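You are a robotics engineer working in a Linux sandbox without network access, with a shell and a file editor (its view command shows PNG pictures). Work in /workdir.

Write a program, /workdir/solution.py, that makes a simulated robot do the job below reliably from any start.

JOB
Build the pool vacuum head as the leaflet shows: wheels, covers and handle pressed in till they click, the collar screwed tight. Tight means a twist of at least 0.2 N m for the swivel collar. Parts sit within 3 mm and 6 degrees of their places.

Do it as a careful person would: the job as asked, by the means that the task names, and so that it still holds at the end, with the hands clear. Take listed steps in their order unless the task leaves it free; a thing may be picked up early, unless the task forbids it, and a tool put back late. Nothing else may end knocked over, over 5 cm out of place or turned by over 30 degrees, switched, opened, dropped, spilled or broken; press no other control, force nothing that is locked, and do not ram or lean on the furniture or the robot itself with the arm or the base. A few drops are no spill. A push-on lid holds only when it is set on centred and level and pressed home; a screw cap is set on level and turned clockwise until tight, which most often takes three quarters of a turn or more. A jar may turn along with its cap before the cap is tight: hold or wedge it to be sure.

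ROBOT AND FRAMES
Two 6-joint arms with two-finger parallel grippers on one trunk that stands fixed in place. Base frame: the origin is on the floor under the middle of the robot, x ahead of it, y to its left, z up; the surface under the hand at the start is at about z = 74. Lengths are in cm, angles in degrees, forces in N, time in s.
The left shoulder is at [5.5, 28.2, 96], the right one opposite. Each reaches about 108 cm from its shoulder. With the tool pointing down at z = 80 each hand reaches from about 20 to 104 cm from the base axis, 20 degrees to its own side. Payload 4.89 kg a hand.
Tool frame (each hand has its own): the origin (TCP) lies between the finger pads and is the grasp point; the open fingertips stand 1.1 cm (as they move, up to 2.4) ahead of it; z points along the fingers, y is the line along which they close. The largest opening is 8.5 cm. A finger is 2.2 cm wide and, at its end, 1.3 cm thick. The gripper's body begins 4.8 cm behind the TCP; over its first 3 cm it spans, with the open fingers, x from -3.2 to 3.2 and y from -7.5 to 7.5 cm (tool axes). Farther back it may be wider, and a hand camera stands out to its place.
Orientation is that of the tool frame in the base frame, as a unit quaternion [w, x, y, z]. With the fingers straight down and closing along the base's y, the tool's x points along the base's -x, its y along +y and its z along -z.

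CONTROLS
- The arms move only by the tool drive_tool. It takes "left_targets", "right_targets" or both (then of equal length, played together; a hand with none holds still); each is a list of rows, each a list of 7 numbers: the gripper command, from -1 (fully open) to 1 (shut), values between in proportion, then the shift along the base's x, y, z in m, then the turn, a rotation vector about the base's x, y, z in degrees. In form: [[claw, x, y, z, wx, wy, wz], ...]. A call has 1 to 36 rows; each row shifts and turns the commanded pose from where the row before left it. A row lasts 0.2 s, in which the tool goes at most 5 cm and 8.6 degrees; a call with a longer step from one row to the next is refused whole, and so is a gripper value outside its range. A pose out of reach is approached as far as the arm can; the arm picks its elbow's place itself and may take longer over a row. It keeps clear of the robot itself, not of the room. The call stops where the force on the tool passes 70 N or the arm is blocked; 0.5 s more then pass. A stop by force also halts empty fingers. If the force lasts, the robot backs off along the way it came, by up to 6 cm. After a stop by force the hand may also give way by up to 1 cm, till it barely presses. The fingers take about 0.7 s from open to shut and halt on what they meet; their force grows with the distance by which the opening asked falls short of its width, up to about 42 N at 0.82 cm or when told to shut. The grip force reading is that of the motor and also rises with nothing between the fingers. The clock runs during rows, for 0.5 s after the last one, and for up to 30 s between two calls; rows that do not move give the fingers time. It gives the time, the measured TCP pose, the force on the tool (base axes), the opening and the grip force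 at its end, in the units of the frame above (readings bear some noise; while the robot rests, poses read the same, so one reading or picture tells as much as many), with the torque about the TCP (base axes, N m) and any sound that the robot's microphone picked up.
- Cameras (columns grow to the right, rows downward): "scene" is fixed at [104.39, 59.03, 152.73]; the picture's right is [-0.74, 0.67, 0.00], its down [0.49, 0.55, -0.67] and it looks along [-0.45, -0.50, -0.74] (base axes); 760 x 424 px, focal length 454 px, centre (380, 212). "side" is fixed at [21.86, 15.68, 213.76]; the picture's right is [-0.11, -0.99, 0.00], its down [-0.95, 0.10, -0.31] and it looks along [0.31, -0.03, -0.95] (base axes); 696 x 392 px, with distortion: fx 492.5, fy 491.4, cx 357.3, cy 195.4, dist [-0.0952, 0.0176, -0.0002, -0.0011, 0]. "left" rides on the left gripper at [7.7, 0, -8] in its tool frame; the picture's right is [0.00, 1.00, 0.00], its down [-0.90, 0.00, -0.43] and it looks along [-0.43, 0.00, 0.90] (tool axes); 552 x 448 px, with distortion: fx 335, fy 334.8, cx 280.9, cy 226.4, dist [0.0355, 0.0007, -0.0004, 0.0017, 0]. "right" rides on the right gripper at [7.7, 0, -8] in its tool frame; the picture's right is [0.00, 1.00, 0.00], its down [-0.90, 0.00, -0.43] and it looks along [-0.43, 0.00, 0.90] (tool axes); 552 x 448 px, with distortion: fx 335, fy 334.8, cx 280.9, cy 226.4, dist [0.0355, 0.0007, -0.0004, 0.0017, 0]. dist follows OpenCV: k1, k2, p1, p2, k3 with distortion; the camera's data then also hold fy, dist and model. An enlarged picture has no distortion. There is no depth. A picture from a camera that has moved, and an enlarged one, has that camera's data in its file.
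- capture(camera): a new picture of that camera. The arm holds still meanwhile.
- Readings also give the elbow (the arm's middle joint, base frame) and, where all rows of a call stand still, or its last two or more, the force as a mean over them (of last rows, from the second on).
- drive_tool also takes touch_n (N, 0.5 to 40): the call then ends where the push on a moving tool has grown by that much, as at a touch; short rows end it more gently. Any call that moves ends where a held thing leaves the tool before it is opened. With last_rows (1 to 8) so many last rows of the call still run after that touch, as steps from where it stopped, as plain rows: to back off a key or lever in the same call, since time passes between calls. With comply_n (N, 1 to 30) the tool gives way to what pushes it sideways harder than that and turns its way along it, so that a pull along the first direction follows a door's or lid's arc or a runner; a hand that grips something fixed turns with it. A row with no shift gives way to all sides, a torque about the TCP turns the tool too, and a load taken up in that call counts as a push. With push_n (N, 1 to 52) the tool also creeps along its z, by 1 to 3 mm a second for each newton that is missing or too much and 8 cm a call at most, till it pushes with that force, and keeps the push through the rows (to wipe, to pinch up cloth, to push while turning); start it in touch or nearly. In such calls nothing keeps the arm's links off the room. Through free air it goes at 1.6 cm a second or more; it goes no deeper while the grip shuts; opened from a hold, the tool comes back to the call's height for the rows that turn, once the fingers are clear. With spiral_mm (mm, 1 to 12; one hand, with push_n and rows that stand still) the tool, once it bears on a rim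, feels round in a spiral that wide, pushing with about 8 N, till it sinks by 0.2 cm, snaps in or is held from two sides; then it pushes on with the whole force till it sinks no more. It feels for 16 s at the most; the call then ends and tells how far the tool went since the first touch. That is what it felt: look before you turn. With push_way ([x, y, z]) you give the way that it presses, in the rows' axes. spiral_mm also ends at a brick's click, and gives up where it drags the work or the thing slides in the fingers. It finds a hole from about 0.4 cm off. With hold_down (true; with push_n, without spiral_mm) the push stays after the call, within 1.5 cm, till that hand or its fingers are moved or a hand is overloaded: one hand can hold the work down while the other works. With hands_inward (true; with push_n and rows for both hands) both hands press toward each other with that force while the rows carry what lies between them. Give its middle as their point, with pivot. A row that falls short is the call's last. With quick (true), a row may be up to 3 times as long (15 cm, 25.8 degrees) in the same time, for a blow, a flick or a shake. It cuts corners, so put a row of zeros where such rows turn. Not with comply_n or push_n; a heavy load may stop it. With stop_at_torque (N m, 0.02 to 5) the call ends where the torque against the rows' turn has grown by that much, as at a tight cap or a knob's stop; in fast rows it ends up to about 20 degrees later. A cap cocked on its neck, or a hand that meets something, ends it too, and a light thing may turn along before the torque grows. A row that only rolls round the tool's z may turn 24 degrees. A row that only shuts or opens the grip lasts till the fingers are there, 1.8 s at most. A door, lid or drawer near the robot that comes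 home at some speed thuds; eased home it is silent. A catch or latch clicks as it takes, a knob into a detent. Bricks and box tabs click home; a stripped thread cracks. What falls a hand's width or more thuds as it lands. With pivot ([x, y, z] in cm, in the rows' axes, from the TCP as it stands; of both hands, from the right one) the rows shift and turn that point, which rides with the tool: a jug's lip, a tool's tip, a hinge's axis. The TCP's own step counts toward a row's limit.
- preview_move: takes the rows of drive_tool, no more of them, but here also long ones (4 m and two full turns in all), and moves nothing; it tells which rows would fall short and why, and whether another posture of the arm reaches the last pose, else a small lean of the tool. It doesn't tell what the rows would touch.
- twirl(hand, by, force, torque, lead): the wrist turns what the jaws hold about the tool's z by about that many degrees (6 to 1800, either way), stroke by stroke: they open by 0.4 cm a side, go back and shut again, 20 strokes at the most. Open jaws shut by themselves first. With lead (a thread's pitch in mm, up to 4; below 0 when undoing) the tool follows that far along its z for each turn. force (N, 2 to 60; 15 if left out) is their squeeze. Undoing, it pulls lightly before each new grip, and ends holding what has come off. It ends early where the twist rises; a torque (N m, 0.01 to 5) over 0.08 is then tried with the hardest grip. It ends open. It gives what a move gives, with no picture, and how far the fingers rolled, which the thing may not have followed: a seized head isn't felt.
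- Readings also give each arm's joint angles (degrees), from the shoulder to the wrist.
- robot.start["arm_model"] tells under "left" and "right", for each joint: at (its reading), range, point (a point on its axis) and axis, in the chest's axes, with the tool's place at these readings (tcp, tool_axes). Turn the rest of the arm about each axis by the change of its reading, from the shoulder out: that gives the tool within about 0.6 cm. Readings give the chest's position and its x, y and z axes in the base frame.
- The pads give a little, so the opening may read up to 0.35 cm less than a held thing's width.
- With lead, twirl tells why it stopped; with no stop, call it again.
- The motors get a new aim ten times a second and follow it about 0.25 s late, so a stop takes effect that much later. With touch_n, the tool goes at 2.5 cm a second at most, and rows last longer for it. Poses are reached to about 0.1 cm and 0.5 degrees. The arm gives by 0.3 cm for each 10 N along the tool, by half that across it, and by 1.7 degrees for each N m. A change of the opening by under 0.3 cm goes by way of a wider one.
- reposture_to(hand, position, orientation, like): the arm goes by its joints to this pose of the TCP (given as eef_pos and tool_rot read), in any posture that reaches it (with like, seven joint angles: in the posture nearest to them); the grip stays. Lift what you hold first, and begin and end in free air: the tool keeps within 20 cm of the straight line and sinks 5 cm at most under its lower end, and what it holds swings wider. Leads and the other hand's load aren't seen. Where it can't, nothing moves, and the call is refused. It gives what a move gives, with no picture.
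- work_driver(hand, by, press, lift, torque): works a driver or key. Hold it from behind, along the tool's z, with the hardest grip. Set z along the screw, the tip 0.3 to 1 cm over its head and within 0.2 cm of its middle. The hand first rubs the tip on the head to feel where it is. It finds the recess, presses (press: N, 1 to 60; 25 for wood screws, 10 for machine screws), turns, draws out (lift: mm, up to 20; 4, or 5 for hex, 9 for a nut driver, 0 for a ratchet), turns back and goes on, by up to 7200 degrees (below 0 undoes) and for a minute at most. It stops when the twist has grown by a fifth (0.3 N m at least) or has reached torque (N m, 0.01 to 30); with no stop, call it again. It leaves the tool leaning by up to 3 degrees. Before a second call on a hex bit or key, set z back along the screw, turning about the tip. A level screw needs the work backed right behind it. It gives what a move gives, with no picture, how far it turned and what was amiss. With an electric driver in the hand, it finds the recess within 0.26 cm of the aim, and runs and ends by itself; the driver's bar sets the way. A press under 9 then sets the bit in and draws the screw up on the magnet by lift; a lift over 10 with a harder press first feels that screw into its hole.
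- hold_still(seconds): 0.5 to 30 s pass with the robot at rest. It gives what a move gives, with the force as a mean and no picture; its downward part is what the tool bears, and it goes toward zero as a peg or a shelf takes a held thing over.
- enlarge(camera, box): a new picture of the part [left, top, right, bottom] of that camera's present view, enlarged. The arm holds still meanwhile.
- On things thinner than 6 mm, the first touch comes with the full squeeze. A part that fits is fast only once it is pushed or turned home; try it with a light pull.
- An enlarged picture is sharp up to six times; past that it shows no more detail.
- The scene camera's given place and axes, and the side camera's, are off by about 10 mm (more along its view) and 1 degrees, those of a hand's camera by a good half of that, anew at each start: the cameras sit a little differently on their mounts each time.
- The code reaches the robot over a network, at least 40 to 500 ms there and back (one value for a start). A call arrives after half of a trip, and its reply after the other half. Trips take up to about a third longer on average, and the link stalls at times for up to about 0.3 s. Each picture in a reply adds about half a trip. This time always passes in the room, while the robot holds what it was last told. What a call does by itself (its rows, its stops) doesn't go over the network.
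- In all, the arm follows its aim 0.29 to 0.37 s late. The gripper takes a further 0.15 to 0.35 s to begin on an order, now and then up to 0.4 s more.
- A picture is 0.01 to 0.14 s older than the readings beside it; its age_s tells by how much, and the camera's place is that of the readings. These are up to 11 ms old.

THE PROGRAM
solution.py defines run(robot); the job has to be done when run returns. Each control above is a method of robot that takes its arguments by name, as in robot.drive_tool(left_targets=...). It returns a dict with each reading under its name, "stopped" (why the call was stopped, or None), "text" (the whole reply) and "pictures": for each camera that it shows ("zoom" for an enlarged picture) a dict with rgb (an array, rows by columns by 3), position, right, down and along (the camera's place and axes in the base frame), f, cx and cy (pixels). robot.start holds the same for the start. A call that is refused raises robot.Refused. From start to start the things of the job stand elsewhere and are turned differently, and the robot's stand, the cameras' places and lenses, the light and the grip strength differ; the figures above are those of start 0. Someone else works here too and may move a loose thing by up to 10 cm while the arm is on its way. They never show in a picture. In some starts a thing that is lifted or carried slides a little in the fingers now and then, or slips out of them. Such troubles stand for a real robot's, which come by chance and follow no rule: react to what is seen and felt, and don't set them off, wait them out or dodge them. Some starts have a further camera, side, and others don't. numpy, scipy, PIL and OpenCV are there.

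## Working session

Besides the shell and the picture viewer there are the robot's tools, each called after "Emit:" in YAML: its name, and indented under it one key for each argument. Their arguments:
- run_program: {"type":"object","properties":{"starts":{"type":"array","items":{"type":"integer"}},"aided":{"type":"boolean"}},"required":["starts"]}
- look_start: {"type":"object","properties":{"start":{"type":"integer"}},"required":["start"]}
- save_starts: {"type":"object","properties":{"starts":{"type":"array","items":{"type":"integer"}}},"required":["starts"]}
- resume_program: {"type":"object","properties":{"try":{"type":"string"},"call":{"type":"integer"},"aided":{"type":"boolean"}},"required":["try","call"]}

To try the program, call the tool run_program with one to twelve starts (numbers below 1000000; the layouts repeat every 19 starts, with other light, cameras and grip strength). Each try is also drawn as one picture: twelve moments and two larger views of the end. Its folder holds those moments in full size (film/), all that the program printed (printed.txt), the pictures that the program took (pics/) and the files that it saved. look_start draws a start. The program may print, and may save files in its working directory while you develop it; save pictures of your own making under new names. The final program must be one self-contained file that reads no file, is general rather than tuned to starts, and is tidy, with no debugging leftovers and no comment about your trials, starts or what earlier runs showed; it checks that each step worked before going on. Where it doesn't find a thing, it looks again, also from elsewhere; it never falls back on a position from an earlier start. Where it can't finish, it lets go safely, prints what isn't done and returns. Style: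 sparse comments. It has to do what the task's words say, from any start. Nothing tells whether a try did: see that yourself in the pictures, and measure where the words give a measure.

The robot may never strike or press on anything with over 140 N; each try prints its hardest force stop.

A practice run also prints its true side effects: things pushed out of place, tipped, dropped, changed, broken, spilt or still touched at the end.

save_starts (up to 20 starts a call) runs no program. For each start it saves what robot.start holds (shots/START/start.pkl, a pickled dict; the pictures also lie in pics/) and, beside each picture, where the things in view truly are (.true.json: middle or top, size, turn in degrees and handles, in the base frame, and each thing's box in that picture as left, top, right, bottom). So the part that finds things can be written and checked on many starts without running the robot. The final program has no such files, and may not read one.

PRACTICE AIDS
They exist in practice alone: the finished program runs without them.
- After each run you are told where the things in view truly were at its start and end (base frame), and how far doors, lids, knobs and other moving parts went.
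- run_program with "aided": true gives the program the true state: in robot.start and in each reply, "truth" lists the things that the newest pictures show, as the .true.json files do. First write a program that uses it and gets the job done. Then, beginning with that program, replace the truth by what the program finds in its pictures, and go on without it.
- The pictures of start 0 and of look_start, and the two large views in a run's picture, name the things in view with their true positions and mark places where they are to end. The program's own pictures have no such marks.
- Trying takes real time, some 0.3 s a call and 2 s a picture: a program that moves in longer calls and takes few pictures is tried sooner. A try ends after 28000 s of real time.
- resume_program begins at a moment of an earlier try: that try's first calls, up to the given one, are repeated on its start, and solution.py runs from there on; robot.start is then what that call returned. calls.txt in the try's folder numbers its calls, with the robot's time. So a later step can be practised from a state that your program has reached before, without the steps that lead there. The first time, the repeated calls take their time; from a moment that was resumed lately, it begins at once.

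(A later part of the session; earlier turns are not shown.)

```bash
cd /workdir && cat src/g_job.py
```

```text
# ---------------------------------------------------------------- the job

TABLE_NEAR = 74.0
TOUCH, HOLD_DOWN = 4, 15
TORQUE, PITCH = 0.45, 3.0


def above(T, height):
    return shifted(T, height * EZ)


def seating_error(kind, seat, T):
    """How far a pose is from a seat, in cm and degrees, for the nearest of the turns that look alike."""
    turns_left, axis = (inverse(seat) @ T @ kind.likes)[:, :3, :3], kind.shape.axis
    if axis.any():
        return apart(seat, T), min(angle_between(axis, R @ axis) for R in turns_left)
    return apart(seat, T), np.linalg.norm(turn_vector(turns_left), axis=1).min()


class Job:
    def __init__(self, robot):
        self.rig = Rig(robot)
        self.hands = [Hand(self.rig, side) for side in ('left', 'right')]
        self.scene = Scene()
        self.tight = False

    # ---- moving

    def move(self, hand, goal, but=(), beside=()):
        """Takes the hand through free air; before the table is surveyed it stays high and goes straight."""
        if self.scene.top is None:
            stopped = hand.go(goal)
        else:
            stopped = hand.follow(Planner(self.scene, hand, but, beside).route(goal))
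        if stopped:
            raise Trouble(f'the {hand.side} hand did not get through: {stopped}')
        if apart(hand.T, goal) > 2:
            hand.barred.append((*hand.solve(goal).joints[0, :2], 7))
            raise Trouble(f'the {hand.side} hand fell short')
        if hand.part and not hand.holds:
            raise Trouble(f'the {hand.part.kind.name} slipped out')

    def home(self, hand):
        return pose(hand.base + [32, hand.sign * 12.2, 9], facing(0))

    def park(self, hand):
        if apart(hand.T, self.home(hand)) > 3:
            self.move(hand, self.home(hand))

    def travel(self, hand, goal, but=()):
        for other in self.hands:
            if other is not hand:
                self.park(other)
        self.move(hand, goal, but)

    def lower(self, hand, goal, start, step, beyond=0.0):
        """Feels its way down from start above the goal; returns at what height it met something."""
        heights = np.linspace(start, -beyond, int((start + beyond) / step) + 2)[1:]
        stopped = hand.follow([above(goal, z) for z in heights], touch_n=TOUCH)
        return hand.T[2, 3] - goal[2, 3] if stopped else -np.inf

    def back_off(self, hand, height):
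        hand.take_over()
        hand.go(hand.within_reach(above(hand.aim, height)), 2)

    def let_go(self, hand):
        hand.grip(hand.width + RELEASE)
        hand.part = None
        self.back_off(hand, LIFT)

    # ---- looking

    def look(self, hand):
        view = hand.view()
        self.scene.review(view)
        return view

    def survey(self):
        """Finds the plate, calibrates both hand cameras on it, and maps the table."""
        pictures = self.rig.robot.start['pictures']
        self.spot_plate([hand.view(pictures[hand.side]) for hand in self.hands] + [View(pictures['scene'], np.eye(4))])
        views = []
        for hand in self.hands:
            views += self.calibrate(hand) + self.overview(hand)
        self.scene.find_fixtures(views)
        self.scene.leads = self.scene.find_parts(views, self.scene.plate[:3, 3] + 8 * EX, 60, fallen=False)

    def spot_plate(self, views):
        centre = np.array([65, 0, TABLE_NEAR + PLATE_HEIGHT])
        for hand in [*self.hands, None]:
            self.scene.plate, score = sweep(views, PLATE_MARKS, centre, 50, range(0, 180, 5))
            if score > 0.45:
                return
            if hand:
                views = views + self.overview(hand, centre)
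        raise Trouble('the plate is not to be seen')

    def calibrate(self, hand):
        scene = self.scene
        for attempt in range(3):
            views = []
            hand.mount[:] = np.eye(4)
            for yaw, pitch in ((-80, 0), (0, 25), (0, -20), (80, 0)):
                middle = scene.plate[:3, 3]
                R = facing(hand.bearing(middle) + hand.sign * yaw * (1 - 0.15 * attempt), pitch)
                self.travel(hand, hand.within_reach(looking_at(middle, 30, R)))
                views.append(hand.view())
            if scene.calibrate_on(views):
                return views
            picture = self.rig.call('capture', camera='scene')['pictures']['scene']
            self.spot_plate([views[-1], View(picture, np.eye(4))])
        raise Trouble(f'the {hand.side} camera could not be calibrated')

    def overview(self, hand, centre=None):
        x, y, z = self.scene.plate[:3, 3] if centre is None else centre
        views = []
        if self.scene.top is None:
            self.travel(hand, hand.within_reach(pose((*hand.T[:2, 3], z + 29.6), facing(0))))
        for ahead, aside in ((-10, 14), (14, 14), (14, 38), (-10, 38)):
            at = x + ahead, np.clip(y + hand.sign * aside, -54, 54), z + 29.6
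            self.travel(hand, hand.within_reach(pose(at, facing(0))))
            views.append(hand.view())
        return views

    def nearer_hand(self, point):
        return min(self.hands, key=lambda hand: np.linalg.norm(hand.base - point) - 8 * (hand is self.rig.mover))

    def views_of(self, place, hand=None, distance=28):
        """Yields views of a place from one side after another."""
        hand = hand or self.nearer_hand(place)
        for T in Planner(self.scene, hand).viewpoints(place, distance):
            try:
                self.travel(hand, T)
            except Trouble:
                if hand.part:
                    raise
            else:
                yield self.look(hand)

    def relocate_plate(self, hand):
        scene = self.scene
        for view in self.views_of(scene.plate[:3, 3], hand, 34):
            hiding = [(hand.part.kind.shape, hand.T @ hand.part.T)] if hand.part else []
            score, T = scene.plate_in(view, 16, hiding=hiding)
            DEBUG('relocate', score, T[:3, 3], yaw_of(T))
            if score > 0.48:
                scene.plate = above(T, scene.plate[2, 3] - T[2, 3])
                return
        raise Trouble('the plate is not where it was')

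    def follow_leads(self, least_score):
        """Looks closely at the places where parts were lost or something unknown showed."""
        scene = self.scene
        for _ in range(6):
            if not (scene.leads and scene.missing()):
                break
            place = np.array([*scene.leads.pop(0)[:2], scene.table + 1])
            views = list(itertools.islice(self.views_of(place), 3))
            doubts = scene.find_parts(views, place, 18, least_score)
            scene.leads += [doubt for doubt in doubts if np.linalg.norm(doubt - place) > 6]
        scene.leads = []

    def find(self, kind):
        """The loose parts of a kind; while none is known, the whole table is searched, ever less strictly."""
        scene, least_scores = self.scene, [SURE, 0.38, 0.35, 0.32]
        self.follow_leads(SURE)
        while not (parts := [part for part in scene.loose if part.kind is kind]):
            if not least_scores:
                raise Impasse(f'a {kind.name} is nowhere to be seen')
            views = [view for hand in self.hands for view in self.overview(hand)]
            scene.leads += scene.find_parts(views, scene.plate[:3, 3] + 8 * EX, 60, least_scores[0])
            self.follow_leads(least_scores.pop(0))
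        return parts

    def refine(self, part, view, span):
        """Corrects a loose part's pose from a close view; False where it is not there."""
        shape, others = part.kind.shape, self.scene.parts_near(part.T[:3, 3], 8, [part])
        others += [(PLATE, self.scene.plate), *self.scene.leaflets()]
        yaws = [0] if abs(part.T[2, :3] @ shape.axis) > 0.9 else range(-30, 31, 10)
        poses = [turned(part.T, turn(EZ, yaw)) for yaw in yaws]
        starts = [part.T, search(shape, poses, lattice((span, span, 0), 0.2), [view], others)[0][1]]
        fits = [fit(shape, T, [view], (0.3, 0.2, 0.12), LEVEL, others) for T in starts]
        scores = [likeness(shape, T, [view], others) for T in fits]
        best = fits[int(scores[1] > scores[0] + 0.02)]
        DEBUG('  refine', np.array(scores), best[:2, 3] - part.T[:2, 3], yaw_of(best @ inverse(part.T)))
        if max(scores) > 0.28:
            part.T = best
        return max(scores) > 0.28

    def see_plate(self, view, hiding=()):
        """Corrects the plate's pose from a close view; returns how much too high that view shows things."""
        score, T = self.scene.plate_in(view, 0, hiding=hiding)
        bias = T[2, 3] - self.scene.plate[2, 3]
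        DEBUG('  plate', score, T[:3, 3] - self.scene.plate[:3, 3], yaw_of(T @ inverse(self.scene.plate)))
        if score < 0.42:
            return None
        self.scene.plate = above(pose(T[:3, 3], turn(EZ, yaw_of(T))), -bias)
        return bias

    def see_held(self, hand, view, bias):
        """Corrects the held part's place in the fingers, where it may have slid."""
        shape, expected, R = hand.part.kind.shape, above(hand.T @ hand.part.T, bias), hand.T[:3, :3]

        def sought(axis, angles, shifts):
            poses = [turned(expected, turn(axis, angle)) for angle in angles]
            return search(shape, poses, shifts, [view], slack=0.2)[0][1]

        reaches, sliding = (0.25, 0.15, 0.1), stiffness((0.5, 0.1, 0.5), (0.3, 10, 0.3), R)
        spun = sought(EZ, range(-15, 16, 5), lattice((0.3, 0.3, 0), 0.1))
        slid = sought(R[:, 1], range(-24, 25, 6), lattice((1.2, 0, 1.2), 0.2) @ R.T)
        fits = [fit(shape, T, [view], reaches) for T in (expected, spun)]
        fits += [fit(shape, T, [view], reaches, sliding) for T in (fits[0], slid)]
        sideways = [abs((T - expected)[:3, 3] @ R[:, 0]) for T in fits[2:]]  # one view cannot tell this from depth
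        scores = np.array([agreement(shape, T, [view]) for T in fits]) + np.r_[0.08, 0.05, -0.3 * np.array(sideways)]
        DEBUG('  held', scores, *[np.r_[(T[:3, 3] - expected[:3, 3]) @ R, turn_vector(T[:3, :3] @ expected[:3, :3].T) @ R] for T in (fits[0], fits[1 + scores[1:].argmax()])])
        if scores.max() < 0.3:
            raise Trouble('it does not show in the fingers as expected')
        hand.part.T = inverse(hand.T) @ above(fits[scores.argmax()], -bias)

    def view_of_seat(self, hand, seat):
        """A close view of a seat that also fixes the plate's pose, with its bias."""
        view = self.look(hand)
        if (bias := self.see_plate(view)) is not None:
            return view, bias
        self.relocate_plate(hand)
        for view in self.views_of((self.scene.plate @ seat)[:3, 3], hand, 22):
            if (bias := self.see_plate(view)) is not None:
                return view, bias
        raise Trouble('the plate does not show clearly')

    def sits_right(self, part, view, bias):
        scene, shape = self.scene, part.kind.shape
        others = scene.on_plate([part]) + [(PLATE, scene.plate)]
        expected = above(scene.plate @ part.T, bias)
        fits = [fit(shape, expected, [view], (0.3, 0.2, 0.12), held, others) for held in (LEVEL, SETTLED)]
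        scores = [agreement(shape, T, [view], others) for T in fits]
        off, askew = seating_error(part.kind, expected, fits[int(scores[1] > scores[0] + 0.15)])
        DEBUG('  seated', part.kind.name, np.array(scores), *[np.array(seating_error(part.kind, expected, T)) for T in fits])
        one_side_up = np.radians(askew) * np.ptp(shape.skin[:, 1])
        return max(scores) > 0.3 and off < 0.3 and one_side_up < 0.4

    def inspect(self, hand, seat):
        """Looks at the unfastened parts round a seat; those that sit badly count as loose again."""
        view, bias = self.view_of_seat(hand, seat)
        astray = [part for part in self.scene.unfastened(seat) if not self.sits_right(part, view, bias)]
        self.scene.loosen(astray)
        if astray:
            raise Trouble(f'the {astray[0].kind.name} does not sit right')

    # ---- handling

    def pick(self, plan):
        scene, hand, part = self.scene, plan.hand, plan.part
        planner = Planner(scene, hand, [part])
        wide = gripper_at(plan.width + 2 * RELEASE)
        roomy = all(wide.room(above(part.T @ plan.grasp, z), planner.obstacles) > 0.4 for z in (0, 2, 4))
        hand.opening = plan.width + RELEASE * (1 + roomy)
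        self.travel(hand, above(part.T @ plan.grasp, LIFT), [part])
        view = self.look(hand)
        if part in scene.loose and not self.refine(part, view, 1.2):
            scene.lose(part)
        if part not in scene.loose:
            raise Trouble('it is not where it was')
        goal = part.T @ plan.grasp
        if Planner(scene, hand, [part]).crowding(goal, plan.width, plan.margin - 0.2) == np.inf:
            raise Trouble('the fingers have no room round it')
        clear = min(apply(part.T, part.kind.shape.skin)[:, 2].max() - wide.lowest(goal) + 0.6, LIFT - 0.5)
        hand.go(above(goal, clear), 2)
        if self.lower(hand, goal, clear, 0.4) > 0.45 - plan.margin:
            scene.lose(part)
            raise Trouble('the fingers met something on the way down')
        held = inverse(plan.grasp)
        hand.grip(0)
        held[[0, 2], 3] = (inverse(hand.T) @ part.T)[[0, 2], 3]
        hand.part, hand.width = Part(part.kind, held), plan.width
        scene.loose.remove(part)
        DEBUG('  gap', hand.gap, inverse(hand.T)[:3] @ goal[:, 3])
        if not hand.holds:
            raise Trouble('the fingers did not close on it')

    def set_down(self, hand, spots):
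        scene, part = self.scene, hand.part
        _, target = Planner(scene, hand).placing(part.kind, inverse(part.T), hand.width, spots)
        if target is None:
            raise Trouble('there is nowhere to set it down')
        self.travel(hand, above(target @ inverse(part.T), 3))
        self.see_held(hand, self.look(hand), 0)
        goal = target @ inverse(part.T)
        if np.linalg.norm((goal - hand.T)[:3, :3]) > 0.3:
            raise Trouble('it has turned in the fingers')
        if (hand.go(above(goal, 1.5), 0.5, touch_n=TOUCH) or not -1 < self.lower(hand, goal, 1.5, 0.15, 1.2) < 0.8
                or not hand.holds):
            raise Trouble('it did not come down on the table')
        scene.loose.append(Part(part.kind, target))
        self.let_go(hand)

    def line_up(self, hand, seat):
        """Holds the part over its seat and looks at both; returns the tool's pose that seats it."""
        scene, part = self.scene, hand.part
        for _ in range(3):
            goal = seat_goal(scene, seat, FITTING_LEAN + 5)
            _, target = Planner(scene, hand).placing(part.kind, inverse(part.T), hand.width, goal)
            if target is None:
                raise Trouble('this grasp does not reach the seat')
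            target = inverse(scene.plate) @ target
            highest = max(apply(T, shape.skin)[:, 2].max() for shape, T in [(PLATE, scene.plate)] + scene.on_plate())
            hover = above(scene.plate @ target, highest + 0.7 - part.kind.shape.lowest(scene.plate @ target))
            hover = hover @ inverse(part.T)
            if np.linalg.norm((hover - hand.T)[:2]) < 0.6:
                hand.go(hover, 1.5)
            else:
                self.travel(hand, hover)
            view = self.look(hand)
            if not hand.holds:
                raise Trouble('it slipped out')
            bias = self.see_plate(view, [(part.kind.shape, hand.T @ part.T)])
            if bias is None:
                self.relocate_plate(hand)
                continue
            self.see_held(hand, view, bias)
            goal = scene.plate @ target @ inverse(part.T)
            if np.linalg.norm((goal - hand.T)[:3, :3]) < 0.15:
                return goal
        raise Trouble('it could not be lined up with its seat')

    def press(self, hand):
        """Presses ever harder till the part clicks."""
        for force in (10, 20, 30):
            if 'snap' in hand.heard or not hand.holds:
                break
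            hand.follow([above(hand.aim, -z) for z in np.arange(0.1, 0.9 + force / 25, 0.1)], touch_n=force)
            DEBUG('  press', force, hand.T[:3, 3], hand.read('ft_force'), hand.heard)

    def insert(self, hand, seat):
        kind = hand.part.kind
        for nudge in (0, 0, 0.12, -0.12):
            goal = self.line_up(hand, seat)
            goal = shifted(goal, nudge * goal[:3, 0] * [1, 1, 0])
            hand.heard = ''
            if hand.go(above(goal, kind.rise + 0.4), 0.5, touch_n=TOUCH):
                DEBUG('  early touch', hand.T[:3, 3] - goal[:3, 3])
                continue
            high = self.lower(hand, goal, kind.rise + 0.4, 0.14, 0.6)
            DEBUG('  lowered', high, hand.T[:3, 3] - goal[:3, 3], hand.read('ft_force'), hand.heard)
            if kind.clicks and -0.6 < high < 0.9:
                self.press(hand)
            if 'snap' in hand.heard:
                return
            if not hand.holds:
                raise Trouble('it slipped out')
            if not kind.clicks and -0.45 < high < 0.17:
                return
            self.back_off(hand, goal[2, 3] + kind.rise + 0.6 - hand.T[2, 3])
        self.scene.loosen(self.scene.unfastened(seat))
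        raise Trouble('it would not go in')

    def mount(self, plan, seat):
        self.pick(plan)
        self.insert(plan.hand, seat)
        self.scene.fitted.append(Part(plan.part.kind, seat))
        self.let_go(plan.hand)
        self.inspect(plan.hand, seat)

    def hold_plate(self, hand, beside):
        rest = Planner(self.scene, hand, beside=beside).rest_on_plate()
        if rest is None:
            raise Trouble('the other hand finds no hold on the plate')
        hand.opening = 0
        self.move(hand, above(rest, 5), beside=beside)
        if not -0.5 < self.lower(hand, rest, 5, 0.25, 0.8) < 0.5:
            raise Trouble('the other hand missed the plate')
        hand.drive([np.zeros(6)] * 6, push_n=HOLD_DOWN, push_way=[0, 0, -1], hold_down=True)
        DEBUG('  holding', hand.T[:3, 3] - rest[:3, 3], hand.read('ft_force'), lean_of(rest))

    def screw(self, hand, grasp):
        """Turns the collar, with the grasp given in the plate's frame; True where the twist rose as it should."""
        self.see_plate(self.look(hand))
        goal = self.scene.plate @ grasp
        hand.go(above(goal, 4.5), 2)
        if self.lower(hand, goal, 4.5, 0.3) > 0.2:
            raise Trouble('the fingers met something on the way down')
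        return any('torque' in hand.twirl(by=300, force=25, torque=TORQUE, lead=PITCH) for _ in range(4))

    def collar_height(self, hand, collar):
        scene = self.scene
        view, bias = self.view_of_seat(hand, collar.T)
        others, heights = scene.on_plate([collar]), np.arange(COLLAR_TIGHT - 0.2, COLLAR_SET_ON + 0.3, 0.05)
        scores = [agreement(COLLAR.shape, scene.plate @ pose((*BOSS, z + bias)), [view], others) for z in heights]
        DEBUG('  collar', np.array(scores), heights[np.argmax(scores)])
        return heights[np.argmax(scores)]

    def tighten(self):
        """Screws the collar home while the other hand keeps the plate from turning along."""
        scene = self.scene
        collar = next(part for part in scene.fitted if part.kind is COLLAR)
        boss, ends = (scene.plate @ collar.T)[:3, 3], apply(scene.plate, np.array([15 * EX, -15 * EX]))
        beside = [(TWIRLING, above(scene.plate, z), 1.0) for z in (0, LIFT)]
        first = self.nearer_hand(boss)
        for hand, other in sorted(itertools.permutations(self.hands), key=lambda pair: pair[0] is not first):
            planner = Planner(scene, hand, [collar])
            goal = planner.over_collar(collar)
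            if (goal is not None and TWIRLING.room(scene.plate, planner.movable) > 1
                    and Planner(scene, other, beside=beside).rest_on_plate() is not None):
                break
        else:
            if not self.relay(scene.loose, first, [boss, *ends]):
                raise Trouble('there is no room for it')
            return
        DEBUG('tighten', hand.side, 't', self.rig.reading['t'], 'call', len(_LOG))
        grasp = inverse(scene.plate) @ goal
        hand.opening = COLLAR.grips[0][2] + RELEASE
        self.travel(hand, above(goal, LIFT))
        self.inspect(hand, collar.T)
        self.travel(hand, above(scene.plate @ grasp, LIFT))
        try:
            self.hold_plate(other, beside)
            resisted = self.screw(hand, grasp)
        finally:
            for each in (other, hand):
                if each.T[2, 3] < scene.table + 10:
                    self.back_off(each, LIFT)
            self.move(other, self.home(other), beside=beside)
        collar.T = pose((*BOSS, self.collar_height(hand, collar)))
        self.tight = resisted and collar.T[2, 3] < COLLAR_TIGHT + 0.27
        if not self.tight:
            raise Trouble('the collar is not tight yet')

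    # ---- deciding

    def cheapest(self, parts, goal_for, ignored=(), margin=ROOMY):
        best = None
        for part in parts:
            goal = goal_for(part)
            for hand in sorted(self.hands, key=lambda hand: np.linalg.norm(hand.base - part.T[:3, 3])):
                change = 3 * (hand is not self.rig.mover)
                limit = best.cost - change if best else np.inf
                plan = Planner(self.scene, hand, [part, *ignored]).plan(part, goal, limit, margin)
                best = plan._replace(cost=plan.cost + change) if plan else best
        return best

    def relay(self, parts, fitter, away_from=(), margin=ROOMY):
        """Sets one of the parts down elsewhere, within the fitter's reach; False where none can be taken."""
        goals = {part: table_goal(self.scene, part, fitter, [part.T[:3, 3], *away_from]) for part in parts}
        plan = self.cheapest(parts, goals.get, margin=margin)
        if plan:
            DEBUG('relay', plan.part.kind.name, plan.hand.side, plan.part.T[:3, 3], margin, 'call', len(_LOG))
            self.pick(plan)
            self.set_down(plan.hand, goals[plan.part])
        return bool(plan)

    def make_room(self, parts, goal_for, seat_place, margin=ROOMY):
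        """Moves a neighbour that keeps one of the parts from its goal; False where there is none."""
        for part in parts:
            places = [part.T[:3, 3], seat_place]
            near = [other for other in self.scene.loose
                    if other is not part and np.linalg.norm(other.T[:3, 3] - places, axis=1).min() < 20]
            if near and self.cheapest([part], goal_for, near, margin):
                for other in near[:]:
                    fewer = [each for each in near if each is not other]
                    near = fewer if fewer and self.cheapest([part], goal_for, fewer, margin) else near
                if self.relay(near, self.nearer_hand(near[0].T[:3, 3]), places):
                    return True
        return False

    def advance(self, kind):
        """Fits one part of the kind, or else moves a part so that this can be done."""
        scene, parts = self.scene, self.find(kind)
        strays = [part for part in parts if PLATE.distance(apply(inverse(scene.plate), part.T[None, :3, 3]))[0] < 2
                  and kind.shape.lowest(part.T) > scene.table + 0.5]
        parts = strays[:1] or parts
        middle = pose(np.mean([part.T[:3, 3] for part in parts], 0))
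        seat = (min if strays else max)(scene.open_seats(kind), key=lambda seat: apart(scene.plate @ seat, middle))
        goal, place = seat_goal(scene, seat, FITTING_LEAN), (scene.plate @ seat)[:3, 3]
        fitter = min(self.hands, key=lambda hand: np.linalg.norm(hand.base - place))

        def elsewhere(part):
            return table_goal(scene, part, fitter, [part.T[:3, 3]])

        if plan := self.cheapest(parts, lambda _: goal):
            DEBUG(kind.name, plan.hand.side, plan.part.T[:3, 3], 'cost', plan.cost, 'lean', lean_of(plan.part.T @ plan.grasp), 't', self.rig.reading['t'], 'call', len(_LOG))
            self.mount(plan, seat)
        elif not (self.make_room(parts, lambda _: goal, place)
                  or any(self.relay(parts, fitter, margin=margin) or self.make_room(parts, elsewhere, place, margin)
                         for margin in (ROOMY, -0.1, -0.35, -0.6))):
            for part in [part for part in scene.loose if apart(part.T, parts[0].T) < 10]:
                scene.lose(part)
            raise Trouble('there is no way to take hold of it')

    def recover(self):
        """Gets the hands empty and off the work, noting where a dropped part is to be sought."""
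        for hand in self.hands:
            for _ in range(2):
                if hand.holds:
                    try:
                        self.set_down(hand, table_goal(self.scene, Part(hand.part.kind, hand.T), hand))
                    except Trouble as trouble:
                        print(f'setting down: {trouble}')
            if hand.holds:
                self.lower(hand, hand.aim, 0, 0.4, hand.T[2, 3] - self.scene.table)
            if hand.part:
                self.scene.leads.insert(0, (hand.lately @ hand.part.T)[:3, 3])
                hand.grip(max(hand.gap, hand.width) + RELEASE)
                hand.part = None
            if hand.T[2, 3] < self.scene.table + 12:
                self.back_off(hand, LIFT)

    def steps_left(self):
        """What is still to do, in the leaflet's order: (name, action, most tries)."""
        steps = []
        for kind in KINDS:
            if self.scene.open_seats(kind):
                advance = functools.partial(self.advance, kind)
                steps.append((f'fitting the {kind.name}', advance, 3 * len(kind.seats) + 7))
            if kind is COLLAR and not self.tight:
                steps.append(('tightening the collar', self.tighten, 5))
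        return steps

    def build(self):
        self.survey()
        tries = Counter()
        while steps := self.steps_left():
            name, act, most_tries = steps[0]
            tries[name] += 1
            if tries[name] > most_tries:
                raise Impasse(f'{name} failed too often')
            try:
                act()
            except SETBACKS as trouble:
                print(f'{name}: {trouble}')
                self.recover()

    def withdraw(self):
        self.recover()
        for hand in sorted(self.hands, key=lambda hand: hand is not self.rig.mover):
            self.park(hand)


def run(robot):
    job = Job(robot)
    for stage in (job.build, job.withdraw):
        try:
            stage()
        except (Impasse, *SETBACKS) as trouble:
            print(f'Stopped: {trouble}')
    left = [name for name, _, _ in job.steps_left()]
    print('Not done: ' + ', '.join(left) if left else 'The vacuum head is built.')
```

```bash
cd /workdir && cat src/e_scene.py src/f_plan.py
```

```text
# ---------------------------------------------------------------- what lies on the table

TILTS = [turn(R @ EX, 28) for R in turns(EZ, 8)]
EDGE_ROOM = 14
SURE = 0.41


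class Part:
    def __init__(self, kind, T):
        self.kind, self.T = kind, T


def footprint(shape, T):
    return cv2.convexHull(apply(T, shape.skin)[:, :2].astype(np.float32))


def clearest(views, point, count, others=()):
    """The nearest views that have the surroundings of the point in sight, those with nothing before it first."""
    around = point + lattice((2, 2, 0), 2)
    open_views = [view for view in views if view.sees(around).mean() > 0.75]
    return sorted(open_views, key=lambda view: np.linalg.norm(view.eye - point)
                  + 30 * hidden(around, view.eye, others).mean())[:count]


def likeness(shape, T, views, others):
    """How well edges and colour bear out a part: grey within its outline, and no unexplained grey just outside."""
    inside, outside = [], []
    for view in views:
        mask = view.silhouette(apply(T, skin) for skin in shape.skins)
        rim = cv2.dilate(mask, np.ones((13, 13))) > cv2.dilate(mask, np.ones((5, 5)))
        known = view.silhouette(apply(U, skin) for other, U in others if other is not PLATE for skin in other.skins)
        inside.append(view.colours['grey'][mask > view.blocked])
        outside.append(view.colours['grey'][rim > view.blocked | known])
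    inside, outside = (np.r_[np.concatenate(flags), 0].mean() for flags in (inside, outside))
    return agreement(shape, T, views, others) * min(2.5 * inside, 1) * (1 - 0.7 * outside)


class Scene:
    def __init__(self):
        self.plate = None
        self.top = None
        self.fixtures = []
        self.loose = []
        self.fitted = []
        self.leads = []

    @property
    def table(self):
        return self.plate[2, 3] - PLATE_HEIGHT

    def on_plate(self, but=()):
        return [(part.kind.shape, self.plate @ part.T) for part in self.fitted if part not in but]

    def parts_near(self, point, reach, but=()):
        things = self.on_plate(but) + [(part.kind.shape, part.T) for part in self.loose if part not in but]
        return [(shape, T) for shape, T in things if np.linalg.norm(T[:3, 3] - point) < reach + shape.radius]

    def leaflets(self):
        return [(shape, T) for shape, T, _ in self.fixtures if shape is LEAFLET]

    def unfastened(self, seat):
        """The fitted parts round a seat that have not clicked in and that no later part covers."""
        near = [part for part in self.fitted if apart(part.T, seat) < 3]
        return [part for part in near if not part.kind.clicks and part.kind is near[-1].kind]

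    def missing(self):
        known = [part.kind for part in self.loose + self.fitted]
        return [kind for kind in KINDS if known.count(kind) < len(kind.seats)]

    def open_seats(self, kind):
        return [seat for seat in kind.seats if not any(p.kind is kind and apart(p.T, seat) < 1 for p in self.fitted)]

    def loosen(self, parts):
        for part in parts:
            self.fitted.remove(part)
            self.loose.append(Part(part.kind, self.plate @ part.T))

    def lose(self, part):
        self.loose.remove(part)
        self.leads.append(part.T[:3, 3])

    def review(self, view):
        """Forgets the loose parts whose places the view shows to be bare."""
        for part in self.loose[:]:
            sight = view.eye - part.T[:3, 3]
            points = apply(part.T, part.kind.shape.skin)
            if np.linalg.norm(sight) < 50 and angle_between(sight, EZ) < 55 and view.sees(points).mean() > 0.8:
                if view.colours['grey'][view.silhouette([points]) > view.blocked].mean() < 0.15:
                    DEBUG('gone', part.kind.name, part.T[:3, 3])
                    self.lose(part)

    def obstacles(self, but=(), beside=()):
        """Points on everything that stands on the table, each with the room to leave round it."""
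        things = [(shape, T, 0) for shape, T in [(PLATE, self.plate), *self.on_plate(but)]] + [*self.fixtures, *beside]
        things += [(part.kind.shape, part.T, 0.15) for part in self.loose if part not in but]
        return np.vstack([np.c_[apply(T, shape.skin), np.full(len(shape.skin), pad)] for shape, T, pad in things])

    def from_edge(self, point):
        return cv2.pointPolygonTest(self.top, (float(point[0]), float(point[1])), True)

    def inward(self, point):
        """The shift that takes a point well away from the table's edges."""
        low, high = self.top.min(0)[0] + EDGE_ROOM, self.top.max(0)[0] - EDGE_ROOM
        return np.r_[np.clip(point[:2], low, high) - point[:2], 0]

    def overhangs(self, points):
        """Whether any of the points juts out past the table's ends, where the room is not known."""
        (near, right), (_, left) = self.top.min(0)[0], self.top.max(0)[0]
        beyond = np.maximum(points[..., 1] - left, right - points[..., 1])
        return (beyond > 3 + 1.5 * np.maximum(near + 12 - points[..., 0], 0)).any(-1)

    def plate_in(self, view, span, depth=0.0, either_way=False, hiding=()):
        """The plate's pose as one view shows it, sought up to span aside and depth along the line of sight."""
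        T, shape = self.plate, PLATE.carrying([(part.kind.shape, part.T) for part in self.fitted])
        if span:
            T, _ = sweep([view], PLATE_MARKS, T[:3, 3], span, yaw_of(T) + 2 * np.arange(-span, span + 1), 0.5)
        sight = unit(view.eye - T[:3, 3])
        shifts = np.vstack([lattice((1.2, 1.2, 0), 0.3) + k * sight for k in lattice((depth, 0, 0), 0.8)[:, 0]])
        poses = [turned(T, turn(EZ, a + b)) for a in (0, 180)[:1 + either_way] for b in (-4, -2, 0, 2, 4)]
        held = stiffness((2, 2, depth + 0.03), (0.3 * depth + 0.02, 0.3 * depth + 0.02, 10))
        fits = [fit(shape, T, [view], (0.4, 0.2, 0.12), held, hiding)
                for _, T in search(shape, poses, shifts, [view], hiding)[:2]]
        return max(((agreement(shape, T, [view], hiding), T) for T in fits), key=lambda item: item[0])

    def calibrate_on(self, views):
        """Fits the plate and the camera's mount to the views, the clearest first; True where all agree."""
        for span, depth in ((8, 3.2), (4, 1.6), (4, 1.6)):
            found = [self.plate_in(view, span, depth, either_way=True) for view in views]
            best = max(score for score, _ in found)
            chosen = [(T, view) for (score, T), view in zip(found, views) if score > 0.75 * best]
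            self.plate = calibrate(PLATE, *zip(*chosen))
            for view in views:
                view.update()
            scores = [agreement(PLATE, self.plate, [view]) for view in views]
            DEBUG('calibrated', len(chosen), self.plate[:3, 3], yaw_of(self.plate), views[0].mount[:3, 3], np.array(scores))
            if len(chosen) == len(views) and min(scores) > 0.48:
                return True
        return min(scores) > 0.48

    def find_fixtures(self, views):
        centre = self.plate[:3, 3] - PLATE_HEIGHT * EZ
        self.fixtures = []
        for shape, marks, yaws, pad in ((LEAFLET, LEAFLET_MARKS, range(-60, 61, 4), LEAFLET_PADS),
                                        (HOLDER, HOLDER_MARKS, range(0, 180, 5), 0.05)):
            T, score = sweep(views, marks, centre, 60, yaws)
            DEBUG('fixture', T[:3, 3], yaw_of(T), score)
            if score > 0.4:
                self.fixtures.append((shape, fit(shape, T, clearest(views, T[:3, 3], 5), (1, 0.5, 0.25)), pad))
        grid = level_grid(centre, 90, 1)
        green = np.uint8(cv2.GaussianBlur(ground_plan(views, 'table', grid), (0, 0), 0.7) > 0.5)
        _, labels, sizes, _ = cv2.connectedComponentsWithStats(cv2.dilate(green, np.ones((5, 5))))
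        largest = labels == 1 + sizes[1:, cv2.CC_STAT_AREA].argmax()
        self.top = cv2.convexHull(grid[largest & (green > 0)][:, :2].astype(np.float32))

    def grey_plan(self, views, grid):
        """Where on the grid something grey or white stands."""
        corners = np.c_[self.top[:, 0], np.full(len(self.top), self.table)]
        border = np.vstack([line(a, b, 2)[:, :3] for a, b in zip(corners, np.roll(corners, 1, 0))])
        leaflet = [apply(T, shape.skin) for shape, T in self.leaflets()]
        masks = [cv2.dilate(view.blocked | view.silhouette(leaflet) | 1 - view.silhouette([border]), np.ones((11, 11)))
                 for view in views]
        share = np.maximum(*(ground_plan(views, 'grey', grid + z * EZ, masks) for z in (1.75, 3.1)))
        plan = np.uint8(cv2.GaussianBlur(share, (0, 0), 0.8) > 0.45)
        cv2.drawContours(plan, cv2.findContours(plan, cv2.RETR_EXTERNAL, cv2.CHAIN_APPROX_NONE)[0], -1, 1, -1)
        return plan

    def recognise(self, places, kinds, views, fallen):
        """The likeliest part at one of the places, with its score; a fallen one may lie any way and higher up."""
        seed = places.mean(0)
        others = self.parts_near(seed, 6) + self.leaflets()
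        views = clearest(views, seed + 1.5 * EZ, 4, others)
        if not views:
            return 0, None
        shifts = np.vstack([places - seed + z * EZ for z in ((0, 0.7, 1.4, 2.0) if fallen else (0,))])

        def likeliest(choices, count):
            guesses = [(score, kind, T) for kind, poses in choices
                       for score, T in search(kind.shape, poses, shifts, views[:3], others)[:2]]
            return [(kind, T) for _, kind, T in sorted(guesses, key=lambda guess: -guess[0])[:count]]

        def leaning(kind, T):
            T = fit(kind.shape, T, views, (0.5, 0.3, 0.2, 0.12), FREE, others)
            return 0.9 * likeness(kind.shape, T, views, others), Part(kind, T)

        choices = [(kind, [shifted(T, seed) for T in headings]) for kind in kinds
                   for headings in (kind.headings if fallen or kind is WHEEL else kind.headings[:1])]
        found = []
        for kind, T in likeliest(choices, 8 if fallen else 5):
            T = fit(kind.shape, T, views, (0.4, 0.25, 0.15), LEVEL, others)
            found.append((likeness(kind.shape, T, views, others), Part(kind, T)))
            if (fallen or kind is WHEEL) and len(views) > 1:
                score, part = leaning(kind, T)
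                if abs(part.T[2, 3] - T[2, 3]) > 0.5 or angle_between(part.T[2, :3], T[2, :3]) > 10:
                    found.append((score, part))
        if fallen and len(views) > 2 and max(score for score, _ in found) < 0.45:
            choices = [(kind, [shifted(turned(T, R), seed + 0.6 * EZ) for T in headings[::2] for R in TILTS])
                       for kind in kinds if kind is not HANDLE for headings in kind.headings]
            found += [leaning(kind, T) for kind, T in likeliest(choices, 4)]
        DEBUG('seed', seed[:2], len(views), [(round(s, 2), p.kind.name) for s, p in sorted(found, key=lambda i: -i[0])[:4]])
        return max(found, key=lambda item: item[0])

    def find_parts(self, views, centre, span, least_score=SURE, fallen=True):
        """Adds the missing parts that the views show; returns the places of grey things not recognised."""
        step = 0.4
        grid = level_grid(np.array([*centre[:2], self.table]), span, step)
        plan = self.grey_plan(views, grid)

        def erase(shape, T):
            outline = np.rint((footprint(shape, T) - grid[0, 0, :2]) / step).astype(np.int32)[..., ::-1]
            cv2.fillConvexPoly(plan, outline, 0)
            cv2.polylines(plan, [outline], True, 0, 5)

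        for thing in self.parts_near(centre, 2 * span):
            erase(*thing)
        doubts = []
        while self.missing():
            count, labels, sizes, _ = cv2.connectedComponentsWithStats(plan, connectivity=4)
            if count < 2 or sizes[1:, cv2.CC_STAT_AREA].max() * step ** 2 < 2:
                break
            blob = labels == 1 + sizes[1:, cv2.CC_STAT_AREA].argmax()
            inner = cv2.distanceTransform(np.uint8(blob), cv2.DIST_L2, 3)
            spread = np.ones((9, 9) if fallen else (3, 3))
            places = grid[cv2.dilate(np.uint8(inner > min(0.7 * inner.max(), 3)), spread) > 0]
            score, part = self.recognise(places[::len(places) // 400 + 1], self.missing(), views, fallen)
            if score > least_score and all(apart(part.T, T) > 1.6 for _, T in self.parts_near(part.T[:3, 3], 3)):
                self.loose.append(part)
                erase(part.kind.shape, part.T)
            else:
                doubts.append(places.mean(0))
                plan[blob] = 0
        return doubts


# ---------------------------------------------------------------- planning

DEPTHS = ((1.2, 0), (0.85, 1), (0.55, 2), (0.33, 4), (0.1, 8), (-0.2, 16))
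MOST_LEAN, FITTING_LEAN, LIFT, RELEASE = 65, 25, 8.0, 0.9
ROOMY, SNUG = 0.24, 0.05
CARRYING_LEVELS, CARRYING_STEP = (2, 3, 4, 5, 6, 8.5, 13.5, 22, 33), 2.5

Grasps = namedtuple('Grasps', 'poses widths costs')
Plan = namedtuple('Plan', 'cost hand part grasp width margin')


@functools.cache
def grasps(kind):
    """Tool poses in the part's frame at which only the pads touch it."""
    found = []
    for point, closing, width, cost in kind.grips:
        for R in turns(closing, 36):
            ahead = -R[:, 2]
            for depth, shallow in DEPTHS[:4] if kind in (WHEEL, SWIVEL, HANDLE) else DEPTHS:
                G = pose(point + (depth - fingertip(width)) * ahead, np.c_[np.cross(closing, ahead), closing, ahead])
                found.append((G, width, cost + shallow))
    return Grasps(*map(np.array, zip(*found)))


def lean_of(T):
    return np.degrees(np.arccos(np.clip(-T[..., 2, 2], -1, 1)))


class Planner:
    """Chooses grasps and ways for one hand that keep clear of everything but the given parts."""

    def __init__(self, scene, hand, but=(), beside=()):
        self.scene, self.hand = scene, hand
        self.obstacles = scene.obstacles(but, beside)
        self.movable = self.obstacles[self.obstacles[:, 3] > 0.1]
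        self.wound = hand.solve(hand.T).wound
        self.margin = SNUG if hand.part else ROOMY

    def costs(self, poses, most_lean=MOST_LEAN):
        """What each tool pose costs in lean, stretch and turning; infinite where it is out of reach."""
        costs, lean = np.full(poses.shape[:-2], np.inf), lean_of(poses)
        chosen = lean <= most_lean
        low, high = (self.hand.solve(poses[chosen] + np.outer([0, 0, z, 0], [0, 0, 0, 1])) for z in (0, LIFT))
        spare = np.minimum(low.spare, high.spare)
        cost = 0.4 * lean[chosen] + 0.015 * np.abs(low.wound - self.wound) + 3 * np.clip(2 - spare, 0, 2)
        fine = (spare > 0.3) & (np.abs(low.roll) < 160) & (low.joints[..., 2].min(-1) > self.scene.table + 8)
        costs[chosen] = np.where(fine & self.hand.unbarred(low) & ~self.scene.overhangs(low.joints), cost, np.inf)
        return costs

    def arm_clear(self, T):
        posture = self.hand.solve(T)
        tall = self.obstacles[self.obstacles[:, 2] > posture.joints[:, 2].min() - 9]
        gaps = np.linalg.norm(tall[:, None, :3] - posture.joints, axis=2) - tall[:, 3:]
        return posture.spare > 0 and gaps.min(initial=9) > 6.5 and not self.scene.overhangs(posture.joints)

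    def crowding(self, T, width, margin=None):
        """The cost of having the fingers at T and coming from above; infinite where something is in the way."""
        shut, opened, margin = gripper_at(width), gripper_at(width + RELEASE), margin or self.margin
        if shut.lowest(T) < self.scene.table + max(margin, 0) + 0.1 or shut.room(T, self.obstacles) < margin:
            return np.inf
        above = [shifted(T, z * EZ) for z in (0, 1.5, 4, LIFT)]
        if any(opened.room(U, self.obstacles) < margin for U in above) or not self.arm_clear(T):
            return np.inf
        return 5 * (2 - opened.room(T, self.movable))

    def cheapest(self, poses, costs, width, limit=np.inf, margin=None):
        best = limit, None
        for k in np.argsort(costs)[:30]:
            if costs[k] >= best[0]:
                break
            cost = costs[k] + self.crowding(poses[k], width, margin)
            if cost < best[0]:
                best = cost, k
        return best

    def placing(self, kind, G, width, goal, limit=np.inf):
        """The cheapest of a goal's poses for a part held by the grasp G: (cost, the part's pose)."""
        turned_parts = (goal.rests[:, None] @ kind.likes).reshape(-1, 4, 4)
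        upright = lean_of(turned_parts @ G) <= goal.most_lean
        targets = (goal.frames[:, None] @ turned_parts[upright]).reshape(-1, 4, 4)
        extra = goal.frame_costs[:, None] + np.repeat(goal.rest_costs, len(kind.likes))[upright]
        costs = self.costs(targets @ G) + extra.ravel() + goal.lean_cost * lean_of(targets @ G)
        cost, k = self.cheapest(targets @ G, costs, width, limit)
        return cost, None if k is None else targets[k]

    def plan(self, part, goal, limit, margin):
        """The cheapest way under the limit to take the part to the goal; below 0 the margin lets the fingers brush."""
        kind, best = part.kind, None
        options = grasps(kind)
        picks = part.T @ kind.likes @ options.poses[:, None]
        pick_costs = self.costs(picks)
        leans = lean_of(goal.rests[:, None, None] @ kind.likes[:, None] @ options.poses).min(1)
        place_bounds = np.where(leans <= goal.most_lean, (0.4 + goal.lean_cost) * leans, np.inf)
        place_bounds = (place_bounds + goal.rest_costs[:, None]).min(0) + goal.frame_costs.min()
        bounds = options.costs + pick_costs.min(1) + place_bounds
        for g in np.argsort(bounds):
            if bounds[g] >= limit - 2:
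                break
            G, width, cost = (column[g] for column in options)
            if gripper_at(width + 0.75).distance(apply(inverse(G), kind.shape.skin)).min() < 0.25:
                continue
            pick_cost, k = self.cheapest(picks[g], pick_costs[g], width, limit - cost - place_bounds[g], margin)
            if k is None:
                continue
            place_cost, target = self.placing(kind, G, width, goal, limit - cost - pick_cost)
            if target is not None:
                limit = cost + pick_cost + place_cost
                best = Plan(limit, self.hand, part, kind.likes[k] @ G, width, margin)
        return best

    def bodies(self):
        carried = [(self.hand.part.kind.shape, self.hand.part.T)] if self.hand.part else []
        return [(gripper_at(max(self.hand.opening, self.hand.gap)), np.eye(4))] + carried

    def above_table(self, T):
        return min(shape.lowest(T @ H) for shape, H in self.bodies()) - self.scene.table

    def free(self, T):
        room = min(shape.room(T @ H, self.obstacles) for shape, H in self.bodies())
        return room > 1.2 and self.arm_clear(T)

    def raised(self, T, height):
        return self.hand.within_reach(shifted(T, max(height - self.above_table(T), 0) * EZ))

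    def joined(self, stops):
        step = CARRYING_STEP if self.hand.part else 4.8
        return [T for A, B in zip(stops, stops[1:]) if not np.allclose(A, B) for T in self.hand.between(A, B, step)]

    def exposure(self, T):
        """The risk of a carried part's fall from T: it grows with the height and toward the table's edges."""
        return self.above_table(T) + np.square(self.scene.inward(T[:3, 3])).sum() / 20

    def over_everything(self, track, limit):
        """The track with each pose raised as little as is safe, and what that costs; infinite past the limit."""
        levels, heights, cost = CARRYING_LEVELS if self.hand.part else CARRYING_LEVELS[-3:], [], 0
        for T in track:
            heights.append(next((height for height in levels if self.free(self.raised(T, height))), np.inf))
            cost += self.exposure(self.raised(T, heights[-1])) if heights[-1] < np.inf else np.inf
            if cost >= limit:
                return np.inf, None
        track = [self.raised(T, max(heights[max(k - 1, 0):k + 2])) for k, T in enumerate(track)]
        return cost if all(self.free(T) for T in track) else np.inf, track

    def route(self, goal):
        """Poses that take the hand to the goal: an empty one well above the parts, a carried part low and inland."""
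        hand = self.hand
        hand.take_over()
        ways = [[]]
        if hand.part:
            most = np.linalg.norm((goal - hand.aim)[:2, 3]) / 2
            direct = [hand.aim] + self.joined([hand.aim, goal])
            ways.append([shifted(T, self.scene.inward(T[:3, 3]).clip(-most, most)) for T in (hand.aim, goal)])
            ways += [[shifted(T, 9 * R @ EX)] for T in (direct[len(direct) // 2], hand.aim) for R in turns(EZ, 6)]
        near_side = self.scene.plate[:3, 3] - 8 * EX
        for choices in (ways, [[pose(near_side, facing(hand.bearing(near_side)))]]):
            best = np.inf, None
            for hubs in choices:
                track = [hand.aim] + self.joined([hand.aim, *hubs, goal])
                best = min(best, self.over_everything(track, best[0]), key=lambda choice: choice[0])
            if best[0] < np.inf:
                return self.joined([hand.aim, *best[1], goal])
        raise Trouble('there is no clear way')

    def rest_on_plate(self):
        """A tool pose with the shut fingertips on this hand's end of the plate, leaning away from the middle."""
        plate, poses, costs = self.scene.plate, [], []
        end = np.sign(plate[:3, 0] @ (self.hand.base - plate[:3, 3]))
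        for lean, spin in itertools.product((25, 35, 15, 45), range(0, 360, 90)):
            T = plate @ pose((end * 14.5, 0, 0), facing(0, end * lean) @ turn(EZ, spin))
            T = shifted(T, -fingertip(0) * T[:3, 2])
            poses.append(shifted(T, (plate[2, 3] + 0.5 - gripper_at(0).lowest(T)) * EZ))
            costs.append(abs(lean - 27) - 0.4 * lean)
        _, k = self.cheapest(np.array(poses), self.costs(np.array(poses)) + costs, 0)
        return None if k is None else shifted(poses[k], -0.5 * EZ)

    def over_collar(self, collar):
        """An upright tool pose with the fingers round the collar, where the wrist has room to turn both ways."""
        width = COLLAR.grips[0][2]
        poses = self.scene.plate @ collar.T @ COLLAR.likes @ pose((fingertip(width) - 0.45) * EZ, DOWN)
        _, k = self.cheapest(poses, self.costs(poses) + 0.03 * np.abs(self.hand.solve(poses).roll), width)
        return None if k is None else poses[k]

    def viewpoints(self, target, distance):
        """Free poses from which the camera sees the target, each from another side."""
        found, tall = [], [(part.kind.shape, part.T) for part in self.scene.loose if part.kind is HANDLE]
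        for yaw in (0, -75, 75, -40, 40):
            poses = [looking_at(target, distance + extra, facing(self.hand.bearing(target) + yaw, pitch))
                     for extra in (0, 10) for pitch in (0, -15, -30)]
            found += [T for T in poses if self.above_table(T) > 13 and self.free(T)][:1]
        return sorted(found, key=lambda T: hidden(target + lattice((1, 1, 0), 1), apply(T, CAMERA_AT), tall).any())


Goal = namedtuple('Goal', 'frames frame_costs rests rest_costs most_lean lean_cost')


def seat_goal(scene, seat, most_lean):
    return Goal(scene.plate[None], np.zeros(1), seat[None], np.zeros(1), most_lean, 0.6)


def table_goal(scene, part, fitter, away_from=()):
    """Free spots on the table: best near the part, in the fitter's reach, and upright or with its top toward it."""
    kind, spots = part.kind, []
    obstacles = scene.obstacles([part])
    tree = cKDTree(obstacles[obstacles[:, 2] < scene.table + 13, :2])
    for spot in np.array([*scene.plate[:2, 3], scene.table]) + lattice((39, 54, 0), 3):
        room = min(tree.query(spot[:2])[0], scene.from_edge(spot) - 1) - kind.shape.radius
        if room > 1 and all(np.linalg.norm((spot - place)[:2]) > 17 for place in away_from):
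            too_far = max(np.linalg.norm((spot - fitter.base)[:2]) - 84, 0)
            exposed = 3 * max(5 - room, 0) + 0.7 * np.linalg.norm(scene.inward(spot))
            spots.append((3 * too_far + exposed + 0.1 * np.linalg.norm(spot - part.T[:3, 3]), spot))
    if not spots:
        raise Trouble('there is no free spot on the table')
    chosen = []
    for cost, spot in sorted(spots, key=lambda item: item[0]):
        if len(chosen) < 24 and all(np.linalg.norm(spot - other) > 5 + len(chosen) / 2 for _, other in chosen):
            chosen.append((cost, spot))
    frames = [pose(spot, R) for _, spot in chosen for R in turns(EZ, 12)]
    frame_costs = np.repeat([cost for cost, _ in chosen], 12)
    if part.T[2, 2] < 0.9:
        frame_costs += [0.1 * angle_between(T[:2, 0], (fitter.base - T[:3, 3])[:2]) for T in frames]
    rests = np.array(kind.rests[::2] if kind is WHEEL else kind.rests)
    rest_costs = np.array([angle_between(rest[:3, 2], EZ) for rest in rests])
    return Goal(np.array(frames), frame_costs, rests, rest_costs, MOST_LEAN, 0)
```

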